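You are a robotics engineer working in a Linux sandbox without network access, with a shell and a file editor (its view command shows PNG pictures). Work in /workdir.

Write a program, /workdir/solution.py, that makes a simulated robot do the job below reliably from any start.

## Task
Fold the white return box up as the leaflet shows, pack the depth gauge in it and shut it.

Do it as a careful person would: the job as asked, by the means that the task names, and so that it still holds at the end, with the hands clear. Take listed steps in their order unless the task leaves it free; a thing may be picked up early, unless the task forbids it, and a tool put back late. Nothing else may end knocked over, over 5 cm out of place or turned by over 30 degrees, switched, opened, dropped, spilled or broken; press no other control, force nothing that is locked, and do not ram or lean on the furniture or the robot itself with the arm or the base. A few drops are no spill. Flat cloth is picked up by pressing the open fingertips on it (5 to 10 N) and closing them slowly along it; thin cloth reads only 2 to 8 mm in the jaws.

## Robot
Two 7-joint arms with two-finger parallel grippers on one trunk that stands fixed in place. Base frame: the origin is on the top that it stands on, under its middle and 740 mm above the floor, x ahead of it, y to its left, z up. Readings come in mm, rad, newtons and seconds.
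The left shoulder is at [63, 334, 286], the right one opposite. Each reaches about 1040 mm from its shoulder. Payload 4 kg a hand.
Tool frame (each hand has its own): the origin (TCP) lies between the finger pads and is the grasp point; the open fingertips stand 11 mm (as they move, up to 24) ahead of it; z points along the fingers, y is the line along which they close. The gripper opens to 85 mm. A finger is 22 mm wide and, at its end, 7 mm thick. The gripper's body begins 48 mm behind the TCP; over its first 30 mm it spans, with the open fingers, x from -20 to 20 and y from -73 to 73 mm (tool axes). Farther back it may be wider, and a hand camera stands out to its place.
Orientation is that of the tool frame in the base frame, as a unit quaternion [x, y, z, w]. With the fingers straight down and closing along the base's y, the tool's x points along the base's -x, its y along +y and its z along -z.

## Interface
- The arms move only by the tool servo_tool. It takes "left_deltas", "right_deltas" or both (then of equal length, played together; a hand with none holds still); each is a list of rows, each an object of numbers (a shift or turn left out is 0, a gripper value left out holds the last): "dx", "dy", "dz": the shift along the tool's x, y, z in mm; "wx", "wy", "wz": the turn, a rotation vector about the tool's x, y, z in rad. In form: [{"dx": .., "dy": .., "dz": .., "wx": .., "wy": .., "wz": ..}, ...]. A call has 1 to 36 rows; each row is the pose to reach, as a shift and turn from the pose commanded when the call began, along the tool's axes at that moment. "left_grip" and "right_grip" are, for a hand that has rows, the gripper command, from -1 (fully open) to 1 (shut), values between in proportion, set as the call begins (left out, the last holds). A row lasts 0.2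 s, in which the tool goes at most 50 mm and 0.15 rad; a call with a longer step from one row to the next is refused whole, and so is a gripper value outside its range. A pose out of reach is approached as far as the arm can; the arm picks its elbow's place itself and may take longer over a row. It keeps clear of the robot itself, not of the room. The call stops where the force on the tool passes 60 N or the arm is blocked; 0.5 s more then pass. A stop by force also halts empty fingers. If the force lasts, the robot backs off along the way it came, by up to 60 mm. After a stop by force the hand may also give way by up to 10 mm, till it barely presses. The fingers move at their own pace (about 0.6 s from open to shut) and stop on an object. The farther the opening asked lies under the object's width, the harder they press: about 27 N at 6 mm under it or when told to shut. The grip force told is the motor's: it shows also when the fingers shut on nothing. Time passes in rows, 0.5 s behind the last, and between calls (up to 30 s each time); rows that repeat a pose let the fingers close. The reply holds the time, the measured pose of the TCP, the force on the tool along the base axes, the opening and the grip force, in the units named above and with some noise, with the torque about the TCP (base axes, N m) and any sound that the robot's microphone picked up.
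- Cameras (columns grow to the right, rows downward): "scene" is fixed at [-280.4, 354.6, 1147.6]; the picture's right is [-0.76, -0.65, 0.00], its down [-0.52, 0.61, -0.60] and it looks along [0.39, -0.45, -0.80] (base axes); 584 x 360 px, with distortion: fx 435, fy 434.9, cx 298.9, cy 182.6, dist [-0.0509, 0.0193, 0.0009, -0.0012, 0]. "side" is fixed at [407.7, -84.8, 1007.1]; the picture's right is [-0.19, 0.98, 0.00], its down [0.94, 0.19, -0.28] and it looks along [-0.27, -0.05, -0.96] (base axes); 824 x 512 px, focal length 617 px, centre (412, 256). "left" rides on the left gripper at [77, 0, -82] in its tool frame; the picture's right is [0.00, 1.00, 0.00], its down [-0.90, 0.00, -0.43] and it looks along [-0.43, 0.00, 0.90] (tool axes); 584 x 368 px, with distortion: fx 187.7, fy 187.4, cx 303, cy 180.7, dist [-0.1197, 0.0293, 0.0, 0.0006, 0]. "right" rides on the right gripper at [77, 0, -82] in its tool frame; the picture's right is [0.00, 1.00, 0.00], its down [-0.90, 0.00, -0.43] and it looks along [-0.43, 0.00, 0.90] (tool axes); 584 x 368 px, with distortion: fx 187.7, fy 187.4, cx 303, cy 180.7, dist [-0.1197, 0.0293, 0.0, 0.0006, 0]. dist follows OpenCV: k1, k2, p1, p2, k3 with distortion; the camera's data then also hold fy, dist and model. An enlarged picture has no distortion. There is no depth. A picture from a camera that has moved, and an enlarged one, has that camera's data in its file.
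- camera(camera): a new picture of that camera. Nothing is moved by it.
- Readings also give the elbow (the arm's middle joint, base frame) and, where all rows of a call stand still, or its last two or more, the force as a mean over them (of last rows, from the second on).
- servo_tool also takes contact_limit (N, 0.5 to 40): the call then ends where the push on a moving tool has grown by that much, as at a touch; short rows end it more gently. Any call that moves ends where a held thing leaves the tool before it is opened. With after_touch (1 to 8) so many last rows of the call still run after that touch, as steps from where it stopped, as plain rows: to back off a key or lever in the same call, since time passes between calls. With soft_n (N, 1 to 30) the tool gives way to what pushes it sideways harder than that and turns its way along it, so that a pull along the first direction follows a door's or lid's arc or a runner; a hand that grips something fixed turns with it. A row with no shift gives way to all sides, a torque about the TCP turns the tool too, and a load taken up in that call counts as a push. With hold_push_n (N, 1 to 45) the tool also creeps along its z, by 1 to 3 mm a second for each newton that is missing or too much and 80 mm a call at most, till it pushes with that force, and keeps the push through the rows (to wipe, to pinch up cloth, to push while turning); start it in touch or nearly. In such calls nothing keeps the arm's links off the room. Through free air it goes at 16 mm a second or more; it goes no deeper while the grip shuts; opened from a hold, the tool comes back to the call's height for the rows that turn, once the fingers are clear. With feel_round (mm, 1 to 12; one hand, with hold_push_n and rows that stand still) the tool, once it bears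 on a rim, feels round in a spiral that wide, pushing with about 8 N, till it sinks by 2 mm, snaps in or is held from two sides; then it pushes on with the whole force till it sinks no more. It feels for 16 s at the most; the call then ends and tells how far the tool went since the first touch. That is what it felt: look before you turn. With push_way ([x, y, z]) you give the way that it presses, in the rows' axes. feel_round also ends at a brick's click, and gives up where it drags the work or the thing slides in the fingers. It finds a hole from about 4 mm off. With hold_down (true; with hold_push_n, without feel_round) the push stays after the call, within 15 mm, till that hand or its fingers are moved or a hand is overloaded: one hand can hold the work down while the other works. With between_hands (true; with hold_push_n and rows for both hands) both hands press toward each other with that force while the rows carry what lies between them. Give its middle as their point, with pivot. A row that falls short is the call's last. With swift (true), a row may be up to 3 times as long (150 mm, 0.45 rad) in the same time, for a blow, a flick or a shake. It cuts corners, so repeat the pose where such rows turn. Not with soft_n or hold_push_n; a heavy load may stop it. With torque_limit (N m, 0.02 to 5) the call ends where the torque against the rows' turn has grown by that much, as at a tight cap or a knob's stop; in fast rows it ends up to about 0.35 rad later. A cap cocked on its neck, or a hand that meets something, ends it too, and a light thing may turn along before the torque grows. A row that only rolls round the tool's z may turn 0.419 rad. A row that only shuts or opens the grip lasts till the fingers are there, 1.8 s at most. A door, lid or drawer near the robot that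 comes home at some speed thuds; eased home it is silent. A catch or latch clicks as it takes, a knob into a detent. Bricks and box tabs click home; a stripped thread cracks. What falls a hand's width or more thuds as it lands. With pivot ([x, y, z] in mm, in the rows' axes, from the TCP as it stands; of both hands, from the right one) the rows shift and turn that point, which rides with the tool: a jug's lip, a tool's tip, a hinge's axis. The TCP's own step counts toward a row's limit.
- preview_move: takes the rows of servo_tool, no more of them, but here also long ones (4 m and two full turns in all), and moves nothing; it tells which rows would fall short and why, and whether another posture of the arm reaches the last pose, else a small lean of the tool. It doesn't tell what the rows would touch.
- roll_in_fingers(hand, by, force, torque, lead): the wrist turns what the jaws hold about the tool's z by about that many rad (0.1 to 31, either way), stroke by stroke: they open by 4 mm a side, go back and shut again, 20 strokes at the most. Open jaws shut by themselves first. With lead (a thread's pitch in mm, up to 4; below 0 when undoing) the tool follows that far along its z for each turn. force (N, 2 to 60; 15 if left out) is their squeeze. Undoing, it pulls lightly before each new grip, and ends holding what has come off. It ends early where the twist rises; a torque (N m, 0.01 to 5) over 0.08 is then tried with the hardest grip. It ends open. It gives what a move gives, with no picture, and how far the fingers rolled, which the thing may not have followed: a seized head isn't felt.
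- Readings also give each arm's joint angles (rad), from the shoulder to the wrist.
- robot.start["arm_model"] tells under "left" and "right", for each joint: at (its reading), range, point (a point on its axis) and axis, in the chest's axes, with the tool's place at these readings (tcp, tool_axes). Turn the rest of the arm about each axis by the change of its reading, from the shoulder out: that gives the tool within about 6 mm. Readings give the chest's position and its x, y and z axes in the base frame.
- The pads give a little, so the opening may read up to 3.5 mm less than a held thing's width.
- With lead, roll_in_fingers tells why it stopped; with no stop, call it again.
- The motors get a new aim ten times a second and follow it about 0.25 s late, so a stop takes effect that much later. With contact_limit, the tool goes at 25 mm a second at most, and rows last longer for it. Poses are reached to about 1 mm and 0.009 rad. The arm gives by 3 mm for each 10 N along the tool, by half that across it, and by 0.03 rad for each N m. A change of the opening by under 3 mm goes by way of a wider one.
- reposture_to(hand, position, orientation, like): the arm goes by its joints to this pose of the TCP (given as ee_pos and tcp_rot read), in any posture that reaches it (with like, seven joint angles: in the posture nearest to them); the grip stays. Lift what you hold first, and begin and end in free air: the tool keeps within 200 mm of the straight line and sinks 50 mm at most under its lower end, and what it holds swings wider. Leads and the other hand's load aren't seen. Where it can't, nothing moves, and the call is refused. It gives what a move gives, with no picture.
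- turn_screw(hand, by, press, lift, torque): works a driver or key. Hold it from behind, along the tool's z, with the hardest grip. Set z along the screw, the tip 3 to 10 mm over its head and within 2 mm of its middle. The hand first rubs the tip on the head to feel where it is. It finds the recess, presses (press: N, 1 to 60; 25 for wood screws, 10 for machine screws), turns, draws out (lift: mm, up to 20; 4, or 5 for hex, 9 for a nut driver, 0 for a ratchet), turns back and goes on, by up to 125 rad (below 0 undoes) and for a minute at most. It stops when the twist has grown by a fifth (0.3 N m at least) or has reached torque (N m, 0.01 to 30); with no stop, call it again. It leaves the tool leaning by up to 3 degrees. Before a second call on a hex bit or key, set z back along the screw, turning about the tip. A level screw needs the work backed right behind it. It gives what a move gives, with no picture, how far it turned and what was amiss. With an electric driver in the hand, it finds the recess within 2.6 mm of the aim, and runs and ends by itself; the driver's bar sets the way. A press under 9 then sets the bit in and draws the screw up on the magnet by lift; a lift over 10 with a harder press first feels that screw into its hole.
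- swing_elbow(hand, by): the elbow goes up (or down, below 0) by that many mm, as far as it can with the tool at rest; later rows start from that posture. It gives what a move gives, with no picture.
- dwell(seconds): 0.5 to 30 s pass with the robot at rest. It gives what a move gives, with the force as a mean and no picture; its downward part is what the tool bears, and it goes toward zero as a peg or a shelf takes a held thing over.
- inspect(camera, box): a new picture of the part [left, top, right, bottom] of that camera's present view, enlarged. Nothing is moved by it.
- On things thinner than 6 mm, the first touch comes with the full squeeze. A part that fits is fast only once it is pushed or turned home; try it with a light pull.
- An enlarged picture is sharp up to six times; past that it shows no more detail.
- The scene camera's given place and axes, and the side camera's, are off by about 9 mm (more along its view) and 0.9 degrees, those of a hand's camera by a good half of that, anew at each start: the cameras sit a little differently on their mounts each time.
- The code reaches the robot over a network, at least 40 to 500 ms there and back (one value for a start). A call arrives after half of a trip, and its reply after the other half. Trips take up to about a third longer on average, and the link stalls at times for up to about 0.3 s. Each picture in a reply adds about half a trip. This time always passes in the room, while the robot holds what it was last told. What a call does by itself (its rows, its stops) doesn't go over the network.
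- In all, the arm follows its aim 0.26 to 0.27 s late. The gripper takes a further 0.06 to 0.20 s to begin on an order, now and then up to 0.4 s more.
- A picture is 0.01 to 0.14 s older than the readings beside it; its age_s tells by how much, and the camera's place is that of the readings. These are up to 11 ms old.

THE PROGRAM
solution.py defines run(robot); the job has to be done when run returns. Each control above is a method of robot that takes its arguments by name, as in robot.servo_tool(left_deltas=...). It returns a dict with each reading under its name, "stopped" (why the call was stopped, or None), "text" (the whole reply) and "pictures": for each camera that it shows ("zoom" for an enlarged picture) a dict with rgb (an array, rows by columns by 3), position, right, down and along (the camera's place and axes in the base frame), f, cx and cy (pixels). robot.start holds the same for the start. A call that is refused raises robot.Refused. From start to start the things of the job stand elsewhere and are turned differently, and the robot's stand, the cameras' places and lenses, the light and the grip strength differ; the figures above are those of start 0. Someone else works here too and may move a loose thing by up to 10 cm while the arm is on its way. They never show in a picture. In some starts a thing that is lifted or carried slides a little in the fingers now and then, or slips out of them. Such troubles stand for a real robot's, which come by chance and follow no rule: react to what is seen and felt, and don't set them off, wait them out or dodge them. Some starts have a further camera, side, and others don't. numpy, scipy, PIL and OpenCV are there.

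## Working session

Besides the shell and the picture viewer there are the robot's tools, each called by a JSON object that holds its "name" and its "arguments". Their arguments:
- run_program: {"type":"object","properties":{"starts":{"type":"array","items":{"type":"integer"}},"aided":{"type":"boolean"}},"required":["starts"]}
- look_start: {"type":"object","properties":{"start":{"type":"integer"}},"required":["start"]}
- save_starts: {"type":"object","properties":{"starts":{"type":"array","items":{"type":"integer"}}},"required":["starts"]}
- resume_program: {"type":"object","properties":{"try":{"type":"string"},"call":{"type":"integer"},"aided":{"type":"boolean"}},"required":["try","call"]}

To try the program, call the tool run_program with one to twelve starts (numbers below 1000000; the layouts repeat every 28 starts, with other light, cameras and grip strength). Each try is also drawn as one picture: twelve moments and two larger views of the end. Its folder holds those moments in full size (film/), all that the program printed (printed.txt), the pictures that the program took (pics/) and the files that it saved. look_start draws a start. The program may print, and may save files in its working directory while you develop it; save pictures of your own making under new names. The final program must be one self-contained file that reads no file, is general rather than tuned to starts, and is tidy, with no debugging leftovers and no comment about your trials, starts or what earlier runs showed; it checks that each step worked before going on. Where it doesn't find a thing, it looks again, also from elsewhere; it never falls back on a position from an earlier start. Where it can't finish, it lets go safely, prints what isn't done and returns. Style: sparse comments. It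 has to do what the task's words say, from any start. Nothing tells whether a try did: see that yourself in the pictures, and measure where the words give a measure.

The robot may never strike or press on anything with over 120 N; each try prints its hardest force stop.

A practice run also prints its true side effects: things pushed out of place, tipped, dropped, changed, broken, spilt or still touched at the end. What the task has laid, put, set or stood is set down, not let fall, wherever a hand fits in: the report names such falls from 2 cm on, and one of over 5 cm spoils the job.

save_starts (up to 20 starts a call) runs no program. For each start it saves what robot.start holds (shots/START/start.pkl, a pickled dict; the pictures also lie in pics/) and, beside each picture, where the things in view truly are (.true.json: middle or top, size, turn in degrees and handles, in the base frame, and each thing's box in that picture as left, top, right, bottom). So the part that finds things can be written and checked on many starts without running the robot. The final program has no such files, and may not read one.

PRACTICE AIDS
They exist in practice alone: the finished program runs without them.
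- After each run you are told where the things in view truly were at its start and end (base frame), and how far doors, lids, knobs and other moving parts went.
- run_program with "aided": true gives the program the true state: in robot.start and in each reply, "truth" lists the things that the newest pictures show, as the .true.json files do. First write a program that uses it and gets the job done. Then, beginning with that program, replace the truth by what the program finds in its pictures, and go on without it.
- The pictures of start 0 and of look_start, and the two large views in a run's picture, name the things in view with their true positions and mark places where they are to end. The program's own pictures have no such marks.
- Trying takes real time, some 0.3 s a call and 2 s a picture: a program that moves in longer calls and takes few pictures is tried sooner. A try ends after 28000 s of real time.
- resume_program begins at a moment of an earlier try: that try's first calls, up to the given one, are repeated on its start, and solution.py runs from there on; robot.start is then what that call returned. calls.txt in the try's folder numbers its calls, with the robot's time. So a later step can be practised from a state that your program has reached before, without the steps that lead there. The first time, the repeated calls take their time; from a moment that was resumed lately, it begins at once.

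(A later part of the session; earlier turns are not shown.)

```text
8 RIGHT WING t803 377,-384,-20 r3 r29
  L46   rw 61/62 
   elbow r 66 -> 66 1.1s
  > 380,-343,30 off 
  L50  [0.6 2.6 0.2] 
  > 421,-258,70 off 
9 FLAP t927 421,-258,70 l0 r30
  L53  [0.8 1.9 0.2] fla 67/68 
10 LID OFF THE TABLE t972 421,-259,70 l2 r20
  L56   bac 24/24 
11 BACK WALL t1009 420,-260,70 l2 r20
  L59   lid 10/13 bac 48/46 
12 DEPTH GAUGE t1052 420,-260,70 r2 r29
   elbow r 55 -> 55 0.0s
  L60n  [0.3 2.4 0.1] 
  gauge 303,438,270 -> 424,-262,250
  L61  [0.6 2.4 0.1] 
13 WINGS t1102 420,-261,70 l1 r10
  L63n  [ 2.6 -0.7  0.1] 
  L64   rw 66/62 lid 21/21 bac 46/46 lw 62/60 
  L65  [1.1 2.6 0.7] 
  L66  [0.5 3.2 0.8] 
  > 399,-261,81 off 
13 WINGS t1220 399,-261,81 l1 r15
  L69  [-1.1  1.9  0.4] rw 66/62 lid 21/24 bac 51/48 lw 61/60 
  > 403,-262,80 off 
13 WINGS t1338 403,-262,80 l1 r18
  L74   rw 66/62 lid 27/27 bac 50/49 lw 60/59 
  L75  [0.8 3.  0.4] 
  L76  [ 1.3  2.3 -0.1] 
  > 402,-259,80 off 
13 WINGS t1452 402,-259,80 l1 r20
   elbow r 49 -> 49 0.0s
  L79   rw 66/63 lid 30/30 bac 50/49 lw 61/60 
Stopped: dev abort. Not done: wings, flap and lid.
real 3280 cpu 318 elbows 26 [110.7  35.1   1.9]

start 14: the program ran to its end; ended at 1211 s after 512 calls; force stops 0; side effects: none; picture: runs/072_start14/film.png
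truly, at the start (base frame, mm): white return box middle [257.0, -402.0, 2.0], turned 19.0 degrees; depth gauge middle [533.0, -582.0, 10.0], turned 10.0 degrees; white return box inside top [256.0, -400.0, 3.0], turned 19.0 degrees; leaflet middle [458.0, -96.0, 133.0], turned -37.0 degrees; white return box right front ear middle [379.0, -447.0, 2.0], turned to -0.0 degrees (shut 90.0, open 0.0); white return box right side middle [352.0, -369.0, 2.0], turned to 0.0 degrees (shut 90.0, open 0.0); white return box wall top middle [291.0, -500.0, 2.0], turned to -0.0 degrees (shut 90.0, open 0.0); white return box front wall middle [283.0, -479.0, 2.0], turned to -0.0 degrees (shut 90.0, open 0.0); white return box inner wall middle [298.0, -522.0, 2.0], turned to 0.0 degrees (shut 90.0, open 0.0); white return box right back ear middle [326.0, -293.0, 2.0], turned to 0.0 degrees (shut 90.0, open 0.0); white return box back wall middle [230.0, -325.0, 2.0], turned to -0.0 degrees (shut 90.0, open 0.0); white return box left front ear middle [188.0, -513.0, 2.0], turned to -0.0 degrees (shut 90.0, open 0.0); white return box left side middle [161.0, -435.0, 2.0], turned to 0.0 degrees (shut 90.0, open 0.0); white return box right lid wing middle [291.0, -221.0, 2.0], turned to 0.0 degrees (shut 90.0, open 0.0); white return box left back ear middle [135.0, -359.0, 2.0], turned to 0.0 degrees (shut 90.0, open 0.0); white return box lid middle [206.0, -253.0, 2.0], turned to -0.0 degrees (shut 90.0, open 0.0)
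truly, at the end (base frame, mm): white return box middle [315.0, -275.0, 63.0], turned 79.0 degrees; depth gauge middle [328.0, -272.0, 35.0], turned -101.0 degrees; white return box inside top [317.0, -275.0, 65.0], turned 79.0 degrees; white return box lid middle [396.0, -291.0, 169.0], turned to 18.6 degrees (shut 90.0, open 0.0); white return box lid flap middle [458.0, -304.0, 178.0], turned to 66.2 degrees (shut 90.0, open 0.0); white return box left lid wing middle [386.0, -375.0, 159.0], turned to 60.4 degrees (shut 90.0, open 0.0); white return box back wall middle [329.0, -278.0, 137.0], turned to 51.4 degrees (shut 90.0, open 0.0); white return box right lid wing middle [419.0, -209.0, 159.0], turned to 57.0 degrees (shut 90.0, open 0.0); white return box left back ear middle [321.0, -336.0, 122.0], turned to 88.0 degrees (shut 90.0, open 0.0); white return box right back ear middle [346.0, -220.0, 123.0], turned to 85.5 degrees (shut 90.0, open 0.0); white return box left side middle [318.0, -358.0, 63.0], turned to 91.9 degrees (shut 90.0, open 0.0); white return box right side middle [351.0, -198.0, 63.0], turned to 88.7 degrees (shut 90.0, open 0.0); white return box inner wall middle [335.0, -279.0, 8.0], turned to 92.2 degrees (shut 90.0, open 0.0); white return box wall top middle [354.0, -283.0, 5.0], turned to 88.5 degrees (shut 90.0, open 0.0); white return box left front ear middle [323.0, -334.0, 5.0], turned to 89.5 degrees (shut 90.0, open 0.0); white return box front wall middle [335.0, -279.0, 2.0], turned to 89.3 degrees (shut 90.0, open 0.0)
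truly, parts that move: white return box right front ear turns from 90 (shut) to 0 (open) degrees: -0 at the start, -45.5 to 146.7 on the way, 89.5 at the end; white return box right side turns from 90 (shut) to 0 (open) degrees: 0 at the start, 0 to 151.5 on the way, 88.7 at the end; white return box wall top turns from 90 (shut) to 0 (open) degrees: -0 at the start, -0.1 to 141.8 on the way, 88.5 at the end; white return box front wall turns from 90 (shut) to 0 (open) degrees: -0 at the start, -0.1 to 90.7 on the way, 89.3 at the end; white return box inner wall turns from 90 (shut) to 0 (open) degrees: 0 at the start, -1.5 to 107.1 on the way, 92.2 at the end; white return box right back ear turns from 90 (shut) to 0 (open) degrees: 0 at the start, -45.5 to 149.5 on the way, 85.5 at the end; white return box back wall turns from 90 (shut) to 0 (open) degrees: -0 at the start, -0.4 to 90.7 on the way, 51.4 at the end; white return box left front ear turns from 90 (shut) to 0 (open) degrees: -0 at the start, -64.8 to 150 on the way, 89.5 at the end
  gauge 528,-572,12 -> 150,100,90
  > 356,-392,73 off -4,8,-37
0 LEFT SIDE t138 356,-391,72 r3 r22
  L6   ls 81/82 
   elbow l 45 -> 45 0.9s
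  > 321,-342,141 off 
1 RIGHT SIDE t223 321,-342,141 l0 r25
  L11   rs 80/80 
2 LEFT EARS t268 322,-344,141 r5 r23
  L14   lfe 83/82 lbe 79/81 
  > 403,-415,260 off 3,5,0
3 RIGHT EARS t362 403,-415,260 r4 r26
  L19   rfe 80/80 rbe 80/81 
  > 341,-460,310 off 
   elbow r 74 -> 63 1.1s
  > 324,-460,350 off 
4 TOP t460 324,-460,350 r4 r29
  L26   top 7/8 
4 TOP t504 328,-458,350 r4 r29
  L29   top 66/76 
5 FRONT WALL t554 329,-459,350 r4 r29
  L31n  [-0.1  2.9 -0.1] 
  L32   top 67/66 fro 45/44 
6 INNER WALL t602 332,-461,350 r7 r28
   stop row 5 (right hand): the held thing left the tool 1,2,2 0,1,4 do act
   heard click, click
  L35   top 82/80 fro 90/89 inn 96/99 
7 RIGHT WING t664 330,-462,351 r5 r22
  L38   rw 54/57 
  > 278,-459,330 off 
8 LEFT WING t753 278,-459,330 l2 r29
  L43   lw 56/60 
  > 300,-403,260 off 
  > 343,-336,230 off 
9 FLAP t839 343,-336,230 r5 r22
  L50   fla 63/66 
10 LID OFF THE TABLE t882 340,-336,-130 r5 r22
  L53  [ 1.7 -0.4  0.2] bac 23/24 
11 BACK WALL t917 342,-337,-130 r3 r29
  L56  [-2.5  1.7 -0.7] bac 47/46 lid 12/15 
12 DEPTH GAUGE t955 339,-336,-130 r2 r26
  gauge 159,94,100 -> 337,-336,51
  > 339,-339,-250 off 
  > 360,-302,-289 off 
13 WINGS t1070 360,-302,-289 l1 r15
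   elbow r 107 -> 53 1.7s
  L63  [ 4.4 -0.2  0.1] 
  L64n  [ 2.6 -2.3 -0.2] 
wings: a wing stands on the wall
  L65 FAILED [ 40.6 -25.3  10.8] bac 46/31 rw 61/82 lid 14/16 lw 61/103 tilt 81
  L66 FAILED [ 39.6 -25.3  10.8] bac 46/31 rw 61/82 lid 14/16 lw 61/103 tilt 81
  L67 FAILED [ 46.6 -29.3  -8.2] bac 46/51 rw 61/57 lid 14/19 lw 61/60 tilt 89
  L68 FAILED [ 46.6 -29.3  -8.2] bac 46/51 rw 61/57 lid 14/19 lw 61/60 tilt 89
  L69 FAILED [ 46.6 -29.3  -8.2] bac 46/51 rw 61/57 lid 14/19 lw 61/60 tilt 89
Stopped: the box was lost from sight. Not done: wings, flap and lid.
real 2548 cpu 309 elbows 12 [71.6 34.4  1.5]

start 6: the program ran to its end; ended at 1290 s after 578 calls; force stops 0; side effects: none; picture: runs/072_start6/film.png
truly, at the start (base frame, mm): white return box middle [269.0, -367.0, 2.0], turned -42.0 degrees; depth gauge middle [458.0, -470.0, 10.0], turned -96.0 degrees; white return box inside top [270.0, -366.0, 3.0], turned -42.0 degrees; leaflet middle [589.0, -150.0, 133.0], turned -39.0 degrees; white return box lid flap middle [421.0, -196.0, 2.0], turned to 0.0 degrees (shut 90.0, open 0.0); white return box right side middle [344.0, -435.0, 2.0], turned to 0.0 degrees (shut 90.0, open 0.0); white return box right front ear middle [289.0, -496.0, 2.0], turned to -0.0 degrees (shut 90.0, open 0.0); white return box right back ear middle [398.0, -374.0, 2.0], turned to 0.0 degrees (shut 90.0, open 0.0); white return box lid middle [373.0, -250.0, 2.0], turned to -0.0 degrees (shut 90.0, open 0.0); white return box right lid wing middle [443.0, -309.0, 2.0], turned to 0.0 degrees (shut 90.0, open 0.0); white return box left lid wing middle [307.0, -188.0, 2.0], turned to 0.0 degrees (shut 90.0, open 0.0); white return box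 front wall middle [215.0, -428.0, 2.0], turned to -0.0 degrees (shut 90.0, open 0.0); white return box wall top middle [200.0, -445.0, 2.0], turned to -0.0 degrees (shut 90.0, open 0.0); white return box back wall middle [323.0, -307.0, 2.0], turned to -0.0 degrees (shut 90.0, open 0.0); white return box inner wall middle [185.0, -462.0, 2.0], turned to 0.0 degrees (shut 90.0, open 0.0)
truly, at the end (base frame, mm): white return box middle [405.0, -308.0, 2.0], turned 64.0 degrees; depth gauge middle [408.0, -306.0, 13.0], turned 63.0 degrees; white return box inside top [404.0, -307.0, 3.0], turned 64.0 degrees; white return box lid middle [396.0, -304.0, 55.0], turned to 80.2 degrees (shut 90.0, open 0.0); white return box lid flap middle [449.0, -330.0, 55.0], turned to 86.1 degrees (shut 90.0, open 0.0); white return box wall top middle [458.0, -334.0, 41.0], turned to 91.1 degrees (shut 90.0, open 0.0); white return box right lid wing middle [436.0, -236.0, 42.0], turned to 86.5 degrees (shut 90.0, open 0.0); white return box left lid wing middle [367.0, -376.0, 42.0], turned to 86.5 degrees (shut 90.0, open 0.0); white return box back wall middle [348.0, -280.0, 21.0], turned to 85.0 degrees (shut 90.0, open 0.0); white return box inner wall middle [454.0, -332.0, 21.0], turned to 87.8 degrees (shut 90.0, open 0.0); white return box front wall middle [461.0, -336.0, 21.0], turned to 89.2 degrees (shut 90.0, open 0.0); white return box right back ear middle [379.0, -229.0, 21.0], turned to 89.0 degrees (shut 90.0, open 0.0); white return box left back ear middle [326.0, -335.0, 21.0], turned to 89.0 degrees (shut 90.0, open 0.0); white return box right side middle [441.0, -235.0, 21.0], turned to 88.9 degrees (shut 90.0, open 0.0); white return box left side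 middle [369.0, -381.0, 21.0], turned to 89.0 degrees (shut 90.0, open 0.0); white return box right front ear middle [483.0, -282.0, 21.0], turned to 89.5 degrees (shut 90.0, open 0.0)
truly, parts that move: white return box lid flap turns from 90 (shut) to 0 (open) degrees: 0 at the start, 0 to 116.8 on the way, 86.1 at the end; white return box right side turns from 90 (shut) to 0 (open) degrees: 0 at the start, 0 to 151.5 on the way, 88.9 at the end; white return box right front ear turns from 90 (shut) to 0 (open) degrees: -0 at the start, -45.2 to 152.5 on the way, 89.5 at the end; white return box right back ear turns from 90 (shut) to 0 (open) degrees: 0 at the start, -45.2 to 149.8 on the way, 89 at the end; white return box lid turns from 90 (shut) to 0 (open) degrees: -0 at the start, -0.3 to 80.3 on the way, 80.2 at the end; white return box right lid wing turns from 90 (shut) to 0 (open) degrees: 0 at the start, 0 to 113.1 on the way, 86.5 at the end; white return box left lid wing turns from 90 (shut) to 0 (open) degrees: 0 at the start, 0 to 125.1 on the way, 86.5 at the end; white return box front wall turns from 90 (shut) to 0 (open) degrees: -0 at the start, -0.1 to 90.7 on the way, 89.2 at the end
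0 RIGHT SIDE t58 270,-368,-42 r5 r17
  L3   rs 81/81 
   elbow l 48 -> 48 1.2s
   elbow r 52 -> 52 0.0s
  gauge 456,-471,270 -> 250,0,270
  > 402,-398,80 off 
1 LEFT SIDE t193 402,-398,80 r4 r29
   elbow r 57 -> 54 1.2s
  L9  [ 1.7 -0.4  0.5] ls 81/81 
2 LEFT EARS t241 406,-396,80 r4 r26
  L12   lbe 79/80 lfe 81/80 
  > 343,-422,-30 off 
3 RIGHT EARS t334 343,-422,-30 r5 r17
  L17  [ 1.9 -0.6  0.2] rfe 83/83 rbe 81/82 
4 TOP t381 343,-423,-30 r4 r17
  L20  [ 1.6 -0.5 -0.3] top 76/75 
5 FRONT WALL t443 346,-421,-30 r4 r11
  L23  [ 1.1 -1.5  0.1] fro 43/42 top 68/68 
6 INNER WALL t494 347,-423,-31 r7 r16
   elbow r 55 -> 55 0.0s
   stop row 5 (right hand): the held thing left the tool -0,0,2 1,1,3 do act
   stop row 6 (right hand): the held thing left the tool 0,1,2 1,1,1 do act
   heard click, click
  L26   fro 89/89 top 82/83 inn 96/96 
7 LEFT WING t555 347,-423,-31 l0 r18
  L29   lw 42/47 
7 LEFT WING t614 352,-427,-30 l0 r18
  L32   lw 64/68 
8 RIGHT WING t648 351,-427,-30 r3 r17
  L35   rw 57/60 
  L36  [2.4 0.3 0.6] 
  > 322,-403,-60 off 
  > 320,-323,-100 off 
9 FLAP t760 320,-323,-100 r5 r22
   elbow r 71 -> 71 1.7s
  L42   fla 60/62 
  > 261,-239,-130 off 
10 LID OFF THE TABLE t846 261,-239,-130 r5 r28
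  L47   bac 24/24 
11 BACK WALL t884 261,-239,-129 r5 r28
  L50   lid 12/14 bac 47/46 
12 DEPTH GAUGE t926 260,-239,-129 l0 r30
   elbow l 109 -> 55 1.9s
  gauge 253,0,270 -> 256,-236,230
  > 299,-238,-250 off 
  > 383,-300,-290 off 
13 WINGS t1062 383,-300,-290 l1 r17
   elbow l 119 -> 61 1.7s
  L58n  [ 2.5  0.1 -0.4] 
  L59   lid 53/52 rw 85/85 lw 85/85 bac 90/90 
14 FLAP AND LID t1122 394,-295,63 l0 r30
  L62   fla 90/90 lid 77/77 bac 89/88 
14 FLAP AND LID t1167 399,-301,63 l0 r30
  L65   fla 90/89 lid 77/78 bac 88/87 
14 FLAP AND LID t1208 400,-302,63 l0 r30
  L68   fla 90/87 lid 79/80 bac 87/85 
14 FLAP AND LID t1249 402,-305,64 l0 r30
  L71   fla 90/86 lid 79/80 bac 86/85 
Stopped: dev abort. Not done: flap and lid.
real 2661 cpu 215 elbows 17 [74.2 38.3  1.6]

start 3: the program ran to its end; ended at 1413 s after 560 calls; force stops 0; side effects: return box on the floor; return gauge on the floor; picture: runs/072_start3/film.png
truly, at the start (base frame, mm): white return box middle [154.0, -41.0, 2.0], turned -177.0 degrees; depth gauge middle [156.0, 148.0, 10.0], turned 3.0 degrees; white return box inside top [154.0, -42.0, 3.0], turned -177.0 degrees; white return box left back ear middle [258.0, -117.0, 2.0], turned to 0.0 degrees (shut 90.0, open 0.0); white return box left side middle [255.0, -36.0, 2.0], turned to 0.0 degrees (shut 90.0, open 0.0); white return box left lid wing middle [252.0, -196.0, 2.0], turned to 0.0 degrees (shut 90.0, open 0.0); white return box left front ear middle [251.0, 46.0, 2.0], turned to -0.0 degrees (shut 90.0, open 0.0); white return box back wall middle [157.0, -122.0, 2.0], turned to -0.0 degrees (shut 90.0, open 0.0); white return box lid middle [161.0, -198.0, 2.0], turned to -0.0 degrees (shut 90.0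, open 0.0); white return box front wall middle [150.0, 41.0, 2.0], turned to -0.0 degrees (shut 90.0, open 0.0); white return box lid flap middle [164.0, -269.0, 2.0], turned to 0.0 degrees (shut 90.0, open 0.0); white return box wall top middle [149.0, 63.0, 2.0], turned to -0.0 degrees (shut 90.0, open 0.0); white return box inner wall middle [148.0, 86.0, 2.0], turned to 0.0 degrees (shut 90.0, open 0.0)
truly, at the end (base frame, mm): white return box middle [515.0, 309.0, -637.0], turned -74.0 degrees; depth gauge middle [645.0, 286.0, -728.0], turned -80.0 degrees
truly, parts that move: white return box left back ear turns from 90 (shut) to 0 (open) degrees: 0 at the start, -31.5 to 150.6 on the way, 89 at the end; white return box left side turns from 90 (shut) to 0 (open) degrees: 0 at the start, 0 to 147.8 on the way, 92 at the end; white return box left lid wing turns from 90 (shut) to 0 (open) degrees: 0 at the start, 0 to 112.4 on the way, 90.9 at the end; white return box left front ear turns from 90 (shut) to 0 (open) degrees: -0 at the start, -31.5 to 147.2 on the way, 89.8 at the end; white return box back wall turns from 90 (shut) to 0 (open) degrees: -0 at the start, -0.2 to 90.7 on the way, 75.9 at the end; white return box lid turns from 90 (shut) to 0 (open) degrees: -0 at the start, -0.7 to 37.8 on the way, 37.8 at the end; white return box front wall turns from 90 (shut) to 0 (open) degrees: -0 at the start, -0.1 to 90.7 on the way, 89.2 at the end; white return box lid flap turns from 90 (shut) to 0 (open) degrees: 0 at the start, 0 to 131.7 on the way, 70.6 at the end
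  gauge 152,148,0 -> 200,-550,-90
  > 220,90,176 off -40,-50,-14
  > 259,129,180 off -1,-11,-10
0 LEFT SIDE t206 259,129,180 r4 r14
  L8   ls 86/79 
1 RIGHT SIDE t267 258,128,180 r3 r23
  L11  [-0.8  1.5 -0.1] rs 81/80 
2 LEFT EARS t330 259,128,180 r4 r5
  L13n  [-0.3  2.8 -0.2] 
  L14  [-0.4  1.8 -0.2] lbe -4/82 lfe 0/80 
2 LEFT EARS t388 260,128,180 r4 r6
  L15  [-0.3  1.9 -0.2] lbe -4/82 lfe 0/80 
  L16n  [-0.6  2.3 -0.2] lbe -4/82 lfe 0/80 
  L17  [ 0.2  1.8 -0.2] lbe 82/85 lfe 82/84 
  > 262,100,200 off 
3 RIGHT EARS t476 262,100,200 r3 r19
  L22   rfe 82/81 rbe 81/83 
  > 262,-121,180 off 
4 TOP t564 262,-121,180 l1 r28
  L26n FAILED  
  L27   top 76/75 
5 FRONT WALL t612 262,-124,180 l1 r28
  L30   top 66/66 fro 45/43 
6 INNER WALL t660 261,-123,180 l1 r27
   stop row 6 (left hand): the held thing left the tool -0,-2,3 0,-2,4 do act
   stop row 6 (left hand): the held thing left the tool 1,-1,2 1,-1,5 do act
   stop row 1 (left hand): the held thing left the tool 0,0,2 0,0,2 do act
  L33  [-0.2  1.7  0. ] inn 45/33 top 69/69 fro 54/52 
6 INNER WALL t734 262,-121,-180 l1 r26
   heard click, click
  L36   inn 96/97 top 82/82 fro 88/89 
  > 239,102,-170 off 
7 LEFT WING t844 239,102,-170 r3 r22
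  L41   lw 57/60 
8 RIGHT WING t901 237,101,-170 l0 r17
  L44   rw 54/56 
9 FLAP t945 240,103,-170 r5 r28
  L47   fla 72/71 
  > 239,202,-40 off 
10 LID OFF THE TABLE t1044 239,202,-40 l3 r24
  L52   bac 24/24 
11 BACK WALL t1080 241,202,-40 l1 r23
  L55   bac 48/46 lid 11/14 
12 DEPTH GAUGE t1125 241,204,-41 r0 r22
  gauge 197,-535,270 -> 237,199,319
  > 238,121,79 off 
  > 277,83,100 off 
13 WINGS t1243 277,83,100 l1 r13
   heard thud
  L64 FAILED [122.4 134.  173.7] lw 61/91 bac 46/76 lid 14/38 rw 61/56 tilt 69
  L65 FAILED [122.4 134.  173.7] lw 61/91 bac 46/76 lid 14/38 rw 61/56 tilt 69
  L66 FAILED [122.4 134.  173.7] lw 61/91 bac 46/76 lid 14/38 rw 61/56 tilt 69
  L67 FAILED [122.4 134.  173.7] lw 61/91 bac 46/76 lid 14/38 rw 61/56 tilt 69
  L68 FAILED [122.4 134.  173.7] lw 61/91 bac 46/76 lid 14/38 rw 61/56 tilt 69
Stopped: the box was lost from sight. Not done: wings, flap and lid.
real 2846 cpu 341 elbows 13 [73.9 26.7  1.7]

start 10: the program ran to its end; ended at 1144 s after 464 calls; force stops 0; side effects: none; picture: runs/072_start10/film.png
truly, at the start (base frame, mm): white return box middle [283.0, -125.0, 2.0], turned 61.0 degrees; depth gauge middle [203.0, 146.0, 10.0], turned -55.0 degrees; white return box inside top [282.0, -124.0, 3.0], turned 61.0 degrees; white return box inner wall middle [394.0, -186.0, 2.0], turned to -0.0 degrees (shut 90.0, open 0.0); white return box wall top middle [375.0, -176.0, 2.0], turned to -0.0 degrees (shut 90.0, open 0.0); white return box left front ear middle [307.0, -253.0, 2.0], turned to -0.0 degrees (shut 90.0, open 0.0); white return box front wall middle [355.0, -165.0, 2.0], turned to -0.0 degrees (shut 90.0, open 0.0); white return box right front ear middle [404.0, -77.0, 2.0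], turned to -0.0 degrees (shut 90.0, open 0.0); white return box right side middle [332.0, -37.0, 2.0], turned to 0.0 degrees (shut 90.0, open 0.0); white return box left side middle [235.0, -214.0, 2.0], turned to 0.0 degrees (shut 90.0, open 0.0); white return box right back ear middle [262.0, 2.0, 2.0], turned to 0.0 degrees (shut 90.0, open 0.0); white return box left back ear middle [164.0, -175.0, 2.0], turned to 0.0 degrees (shut 90.0, open 0.0); white return box back wall middle [212.0, -86.0, 2.0], turned to -0.0 degrees (shut 90.0, open 0.0)
truly, at the end (base frame, mm): white return box middle [294.0, -30.0, 2.0], turned -1.0 degrees; depth gauge middle [290.0, -35.0, 13.0], turned -1.0 degrees; white return box inside top [294.0, -28.0, 3.0], turned -1.0 degrees; white return box lid middle [295.0, -25.0, 38.0], turned to 92.0 degrees (shut 90.0, open 0.0); white return box wall top middle [294.0, -88.0, 41.0], turned to 83.0 degrees (shut 90.0, open 0.0); white return box inner wall middle [294.0, -84.0, 22.0], turned to 95.9 degrees (shut 90.0, open 0.0); white return box back wall middle [295.0, 32.0, 21.0], turned to 90.6 degrees (shut 90.0, open 0.0); white return box lid flap middle [294.0, -81.0, 20.0], turned to 88.4 degrees (shut 90.0, open 0.0); white return box front wall middle [294.0, -92.0, 21.0], turned to 89.2 degrees (shut 90.0, open 0.0); white return box right lid wing middle [372.0, -28.0, 24.0], turned to 87.0 degrees (shut 90.0, open 0.0); white return box left lid wing middle [217.0, -26.0, 24.0], turned to 87.0 degrees (shut 90.0, open 0.0); white return box right back ear middle [355.0, 28.0, 21.0], turned to 90.0 degrees (shut 90.0, open 0.0); white return box right side middle [376.0, -31.0, 21.0], turned to 89.2 degrees (shut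 90.0, open 0.0); white return box left back ear middle [236.0, 29.0, 21.0], turned to 90.0 degrees (shut 90.0, open 0.0); white return box left side middle [213.0, -29.0, 21.0], turned to 89.2 degrees (shut 90.0, open 0.0); white return box right front ear middle [351.0, -89.0, 21.0], turned to 89.5 degrees (shut 90.0, open 0.0)
truly, parts that move: white return box inner wall turns from 90 (shut) to 0 (open) degrees: -0 at the start, -0 to 109.3 on the way, 95.9 at the end; white return box wall top turns from 90 (shut) to 0 (open) degrees: -0 at the start, -0 to 140.8 on the way, 83 at the end; white return box left front ear turns from 90 (shut) to 0 (open) degrees: -0 at the start, -30.4 to 152 on the way, 89.5 at the end; white return box front wall turns from 90 (shut) to 0 (open) degrees: -0 at the start, -0 to 90.7 on the way, 89.2 at the end; white return box right front ear turns from 90 (shut) to 0 (open) degrees: -0 at the start, -44 to 147.4 on the way, 89.5 at the end; white return box right side turns from 90 (shut) to 0 (open) degrees: 0 at the start, 0 to 151 on the way, 89.2 at the end; white return box left side turns from 90 (shut) to 0 (open) degrees: 0 at the start, 0 to 147.5 on the way, 89.2 at the end; white return box right back ear turns from 90 (shut) to 0 (open) degrees: 0 at the start, -43.9 to 150.5 on the way, 90 at the end
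   stop row 6 (left hand): the force on the tool changed by as much as was asked; the c 0,-0,3 -0,-0,-0 carry_gauge pick_gauge
right side: stopped in row 6 (left hand): the force on the tool changed by as much as was asked; the commanded pose now lies on the row's line, as far along as the tool got
  gauge 259,177,310 -> 300,450,360
   stop row 3 (left hand): the held thing left the tool -0,-1,0 1,-1,1 slide rise
  > 300,-27,30 off -20,-27,30
0 RIGHT SIDE t204 300,-26,29 l2 r24
  L7   rs 81/81 
1 LEFT SIDE t251 299,-27,29 l2 r25
   elbow l 65 -> 47 1.3s
  L10   ls 79/79 
2 RIGHT EARS t324 301,-28,29 l2 r23
  L13   rfe 82/81 rbe 82/82 
3 LEFT EARS t387 300,-28,29 r3 r4
  L16   lfe 81/83 lbe 83/82 
4 TOP t433 300,-29,29 r5 r19
  L19   top 78/76 
5 FRONT WALL t500 301,-26,29 r5 r20
  L22   top 67/67 fro 44/43 
6 INNER WALL t551 301,-25,29 r8 r7
   stop row 5 (right hand): the held thing left the tool 0,2,4 -1,1,2 do act
   heard click, click
  L25   inn 96/97 top 82/82 fro 89/89 
7 RIGHT WING t620 300,-24,29 l1 r17
  L28   rw 62/65 
   elbow r 67 -> 48 1.4s
  > 300,-20,-10 off 
8 LEFT WING t716 300,-20,-10 r4 r18
  L33   lw 8/11 
8 LEFT WING t773 302,-20,-9 r4 r18
  L36   lw 52/56 
9 FLAP t820 305,-19,-9 l0 r30
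  L39  [-1.7  0.3 -0.1] fla 69/69 
10 LID OFF THE TABLE t876 304,-19,-9 l3 r23
  L42   bac 24/23 
11 BACK WALL t927 305,-18,-10 l1 r30
   elbow r 71 -> 61 1.4s
  L45   bac 46/46 lid 14/14 
12 DEPTH GAUGE t976 305,-18,-10 l0 r30
  gauge 297,444,10 -> 304,-23,-10
13 WINGS t1038 304,-18,-10 l0 r12
  L50   bac 89/90 lw 85/84 rw 85/84 lid 53/52 
14 FLAP AND LID t1096 293,-30,-1 l1 r30
  L53   bac 93/91 lid 88/92 fla 60/88 
The box is folded, packed and shut.
real 2412 cpu 188 elbows 12 [79.9 36.6  1.7]

start 12: the program ran to its end; ended at 1311 s after 520 calls; force stops 0; side effects: none; picture: runs/072_start12/film.png
truly, at the start (base frame, mm): white return box middle [175.0, -203.0, 2.0], turned 171.0 degrees; depth gauge middle [207.0, 17.0, 10.0], turned -107.0 degrees; white return box inside top [175.0, -204.0, 3.0], turned 171.0 degrees; white return box left lid wing middle [240.0, -375.0, 2.0], turned to 0.0 degrees (shut 90.0, open 0.0); white return box left back ear middle [262.0, -298.0, 2.0], turned to 0.0 degrees (shut 90.0, open 0.0); white return box lid flap middle [139.0, -429.0, 2.0], turned to 0.0 degrees (shut 90.0, open 0.0); white return box left front ear middle [288.0, -137.0, 2.0], turned to -0.0 degrees (shut 90.0, open 0.0); white return box lid middle [151.0, -358.0, 2.0], turned to -0.0 degrees (shut 90.0, open 0.0); white return box left side middle [275.0, -219.0, 2.0], turned to 0.0 degrees (shut 90.0, open 0.0); white return box back wall middle [162.0, -283.0, 2.0], turned to -0.0 degrees (shut 90.0, open 0.0)
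truly, at the end (base frame, mm): white return box middle [252.0, 76.0, 2.0], turned 162.0 degrees; depth gauge middle [249.0, 80.0, 13.0], turned 160.0 degrees; white return box inside top [251.0, 75.0, 3.0], turned 162.0 degrees; white return box lid middle [250.0, 72.0, 37.0], turned to 92.7 degrees (shut 90.0, open 0.0); white return box wall top middle [270.0, 132.0, 41.0], turned to 85.2 degrees (shut 90.0, open 0.0); white return box back wall middle [232.0, 18.0, 21.0], turned to 90.6 degrees (shut 90.0, open 0.0); white return box inner wall middle [269.0, 128.0, 22.0], turned to 93.7 degrees (shut 90.0, open 0.0); white return box lid flap middle [268.0, 125.0, 19.0], turned to 87.6 degrees (shut 90.0, open 0.0); white return box front wall middle [271.0, 135.0, 21.0], turned to 89.2 degrees (shut 90.0, open 0.0); white return box left lid wing middle [324.0, 49.0, 23.0], turned to 87.1 degrees (shut 90.0, open 0.0); white return box right lid wing middle [177.0, 98.0, 23.0], turned to 87.1 degrees (shut 90.0, open 0.0); white return box left back ear middle [290.0, 2.0, 21.0], turned to 90.0 degrees (shut 90.0, open 0.0); white return box left side middle [329.0, 50.0, 21.0], turned to 89.4 degrees (shut 90.0, open 0.0); white return box right side middle [174.0, 102.0, 21.0], turned to 89.4 degrees (shut 90.0, open 0.0); white return box left front ear middle [325.0, 113.0, 21.0], turned to 89.5 degrees (shut 90.0, open 0.0); white return box right front ear middle [215.0, 150.0, 21.0], turned to 89.5 degrees (shut 90.0, open 0.0)
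truly, parts that move: white return box left lid wing turns from 90 (shut) to 0 (open) degrees: 0 at the start, 0 to 116.7 on the way, 87.1 at the end; white return box left back ear turns from 90 (shut) to 0 (open) degrees: 0 at the start, -27.3 to 148.4 on the way, 90 at the end; white return box lid flap turns from 90 (shut) to 0 (open) degrees: 0 at the start, 0 to 132 on the way, 87.6 at the end; white return box left front ear turns from 90 (shut) to 0 (open) degrees: -0 at the start, -27.3 to 153.8 on the way, 89.5 at the end; white return box lid turns from 90 (shut) to 0 (open) degrees: -0 at the start, -0.2 to 92.7 on the way, 92.7 at the end; white return box left side turns from 90 (shut) to 0 (open) degrees: 0 at the start, 0 to 146.3 on the way, 89.4 at the end; white return box back wall turns from 90 (shut) to 0 (open) degrees: -0 at the start, -0.2 to 90.7 on the way, 90.6 at the end; white return box front wall turns from 90 (shut) to 0 (open) degrees: -0 at the start, -0 to 90.9 on the way, 89.2 at the end
  gauge 204,8,252 -> 250,250,270
  L0  [-0.   2.4  0.1] 
   elbow l 101 -> 58 1.4s
   stop row 3 (left hand): the held thing left the tool 1,-3,2 -0,0,-0 slide rise
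  > 242,-166,170 off -18,-26,-0
   elbow l 80 -> 62 1.3s
0 LEFT SIDE t171 241,-166,170 l2 r14
  L6   ls 84/79 
1 RIGHT SIDE t218 239,-165,171 l0 r10
  L8n   ls 96/79 
  L9   ls 95/79 rs 81/80 
2 LEFT EARS t281 243,-167,170 l2 r10
  L10   ls 94/79 
  L11n   ls 94/79 
  L12   lbe 80/81 lfe 82/84 
  > 262,-98,159 off 
3 RIGHT EARS t377 262,-98,159 l0 r15
  L17   rfe 85/85 rbe 82/81 
  > 263,-138,180 off 
4 TOP t472 263,-138,180 l1 r27
   elbow l 117 -> 50 1.9s
  L22   top 79/78 
5 FRONT WALL t521 262,-142,180 l1 r28
  L24n FAILED  
  L25  [-1.6  0.5 -0.8] fro 44/44 top 69/68 
6 INNER WALL t572 261,-142,180 l1 r27
   stop row 7 (left hand): the held thing left the tool -0,0,2 0,0,5 do act
   heard click, click
  L28   ls 74/88 fro 87/89 top 82/81 inn 96/98 
  gauge 253,247,270 -> 200,-600,90
  > 260,81,180 off 
7 LEFT WING t753 260,81,180 r5 r25
  L34   lw 60/62 
   elbow l 48 -> 48 1.0s
  > 196,59,200 off 
8 RIGHT WING t850 196,59,200 l2 r29
  L39   rw 53/54 
9 FLAP t907 200,60,200 r5 r17
  L42   fla 71/71 
  > 202,-158,210 off 
10 LID OFF THE TABLE t1005 202,-158,210 r5 r17
   elbow r 144 -> 61 1.9s
  L47   bac 26/24 
11 BACK WALL t1044 202,-159,210 r3 r13
  L50   lid 10/13 bac 49/46 
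  > 259,61,170 off 
12 DEPTH GAUGE t1134 259,61,170 r0 r24
  gauge 194,-597,90 -> 259,64,170
  L54   ls 74/89 
13 WINGS t1187 258,60,170 l1 r16
  L55   ls 74/89 
  L57  [ 0.9  3.8 -0.1] lw 85/85 lid 57/53 bac 86/90 rw 85/85 
14 FLAP AND LID t1252 253,78,161 r3 r3
  L60  [-1.7  0.9 -0.6] fla 88/88 lid 94/93 bac 90/91 
The box is folded, packed and shut.
real 2600 cpu 228 elbows 17 [91.8 36.6  1.8]

start 18: the program ran to its end; ended at 1448 s after 586 calls; force stops 0; side effects: none; picture: runs/072_start18/film.png
truly, at the start (base frame, mm): white return box middle [214.0, -99.0, 2.0], turned 86.0 degrees; depth gauge middle [235.0, 80.0, 10.0], turned -135.0 degrees; white return box inside top [212.0, -99.0, 3.0], turned 86.0 degrees; white return box left front ear middle [289.0, -206.0, 2.0], turned to -0.0 degrees (shut 90.0, open 0.0); white return box right front ear middle [303.0, -5.0, 2.0], turned to -0.0 degrees (shut 90.0, open 0.0); white return box inner wall middle [340.0, -108.0, 2.0], turned to -0.0 degrees (shut 90.0, open 0.0); white return box wall top middle [318.0, -107.0, 2.0], turned to -0.0 degrees (shut 90.0, open 0.0); white return box right side middle [221.0, 2.0, 2.0], turned to 0.0 degrees (shut 90.0, open 0.0); white return box front wall middle [295.0, -105.0, 2.0], turned to -0.0 degrees (shut 90.0, open 0.0); white return box left side middle [206.0, -200.0, 2.0], turned to 0.0 degrees (shut 90.0, open 0.0)
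truly, at the end (base frame, mm): white return box middle [197.0, 85.0, 2.0], turned 94.0 degrees; depth gauge middle [223.0, 91.0, 13.0], turned 94.0 degrees; white return box inside top [195.0, 85.0, 3.0], turned 94.0 degrees; white return box wall top middle [255.0, 89.0, 41.0], turned to 86.7 degrees (shut 90.0, open 0.0); white return box lid flap middle [60.0, 76.0, 137.0], turned to 65.7 degrees (shut 90.0, open 0.0); white return box front wall middle [259.0, 89.0, 21.0], turned to 89.3 degrees (shut 90.0, open 0.0); white return box inner wall middle [252.0, 89.0, 22.0], turned to 92.5 degrees (shut 90.0, open 0.0); white return box left front ear middle [259.0, 33.0, 20.0], turned to 89.5 degrees (shut 90.0, open 0.0); white return box right front ear middle [251.0, 147.0, 22.0], turned to 89.5 degrees (shut 90.0, open 0.0); white return box left side middle [203.0, 4.0, 21.0], turned to 91.9 degrees (shut 90.0, open 0.0); white return box left lid wing middle [93.0, -6.0, 83.0], turned to 63.7 degrees (shut 90.0, open 0.0); white return box lid middle [78.0, 77.0, 75.0], turned to 24.2 degrees (shut 90.0, open 0.0); white return box right lid wing middle [82.0, 161.0, 83.0], turned to 63.4 degrees (shut 90.0, open 0.0); white return box right side middle [191.0, 167.0, 21.0], turned to 88.7 degrees (shut 90.0, open 0.0); white return box left back ear middle [142.0, 22.0, 20.0], turned to 87.4 degrees (shut 90.0, open 0.0); white return box right back ear middle [132.0, 140.0, 21.0], turned to 83.2 degrees (shut 90.0, open 0.0)
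truly, parts that move: white return box left front ear turns from 90 (shut) to 0 (open) degrees: -0 at the start, -51 to 151.2 on the way, 89.5 at the end; white return box right front ear turns from 90 (shut) to 0 (open) degrees: -0 at the start, -49.9 to 149.8 on the way, 89.5 at the end; white return box inner wall turns from 90 (shut) to 0 (open) degrees: -0 at the start, -1.4 to 111.9 on the way, 92.5 at the end; white return box wall top turns from 90 (shut) to 0 (open) degrees: -0 at the start, -0 to 139.9 on the way, 86.7 at the end; white return box right side turns from 90 (shut) to 0 (open) degrees: 0 at the start, -0.1 to 152.8 on the way, 88.7 at the end; white return box front wall turns from 90 (shut) to 0 (open) degrees: -0 at the start, -0.1 to 90.7 on the way, 89.3 at the end; white return box left side turns from 90 (shut) to 0 (open) degrees: 0 at the start, 0 to 153 on the way, 91.9 at the end; white return box left back ear turns from 90 (shut) to 0 (open) degrees: 0 at the start, -51 to 154.7 on the way, 87.4 at the end
nd 0.0 rad)']
wings: a pose was out of reach
  L56   bac 46/45 rw 69/63 lid 14/14 lw 85/64 
   elbow r 313 -> 45 2.6s
   elbow l 47 -> 47 0.0s
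  L57   lw 85/64 
  L58   lw 85/64 
  > 261,57,170 off 
13 WINGS t1159 261,57,170 l1 r15
   REACH ['right hand out of reach, approached as far as the arm can: row 1']
   elbow r 272 -> 272 1.3s
  L59  [ 1.9  0.6 -0.4] lw 85/64 
   stop row 4 (right hand): the arm was blocked -0,-0,0 -0,-0,0 press lower
wings: stopped in row 4 (right hand): the arm was blocked; the commanded pose is now the measured one
   REACH ['right hand out of reach, approached as far as the arm can: row 1 (row 1: joint 1 at its end (1 is at the shoulder); short by 29.0 mm and 0.0 rad)']
   REACH ['right hand out of reach, approached as far as the arm can: row 1 (row 1: joint 1 at its end (1 is at the shoulder); short by 29.0 mm and 0.0 rad)']
   REACH ['right hand out of reach, approached as far as the arm can: row 1 (row 1: joint 1 at its end (1 is at the shoulder); short by 30.0 mm and 0.0 rad)']
  L60  [ 2.2  0.9 -0.4] lw 85/64 
   REACH ['right hand out of reach, approached as far as the arm can: row 1 (row 1: joint 1 at its end (1 is at the shoulder); short by 38.0 mm and 0.0 rad)']
   REACH ['right hand out of reach, approached as far as the arm can: row 1']
   elbow r 281 -> 281 1.0s
   REACH ['right hand out of reach, approached as far as the arm can: row 1 (row 1: joint 1 at its end (1 is at the shoulder); short by 44.0 mm and 0.0 rad)']
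   REACH ['right hand out of reach, approached as far as the arm can: row 1 (row 1: joint 1 at its end (1 is at the shoulder); short by 37.0 mm and 0.0 rad)']
   REACH ['right hand out of reach, approached as far as the arm can: row 1 (row 1: joint 1 at its end (1 is at the shoulder); short by 41.0 mm and 0.0 rad)']
  L61   ls 75/89 lw 85/64 
  L62  [-0.5  1.7  0.1] lw 85/64 
  > 276,80,100 off 
13 WINGS t1233 276,80,100 l1 r14
  L63   lw 85/64 
  L64n FAILED  lw 85/64 
  L65  [2.4 1.5 0.2] bac 47/48 rw 65/63 lid 28/28 lw 63/64 
  > 279,80,100 off 
13 WINGS t1352 279,80,100 l1 r16
wings: a wing stands on the wall
   stop row 6 (left hand): the held thing left the tool -0,1,2 1,-0,0 let_go rise
  L70 FAILED [50.  -6.7  5.7] bac 46/48 rw 61/64 lid 14/27 lw 61/64 tilt 61
  L71 FAILED [51.  -6.7  5.7] bac 46/49 rw 61/64 lid 14/28 lw 61/64 tilt 60
  L72  [-0.6  2.3  0.3] bac 44/49 rw 75/63 lid 18/24 lw 60/64 
Stopped: dev abort. Not done: wings, flap and lid.
real 3064 cpu 378 elbows 17 [123.5  64.9   1.7]
```

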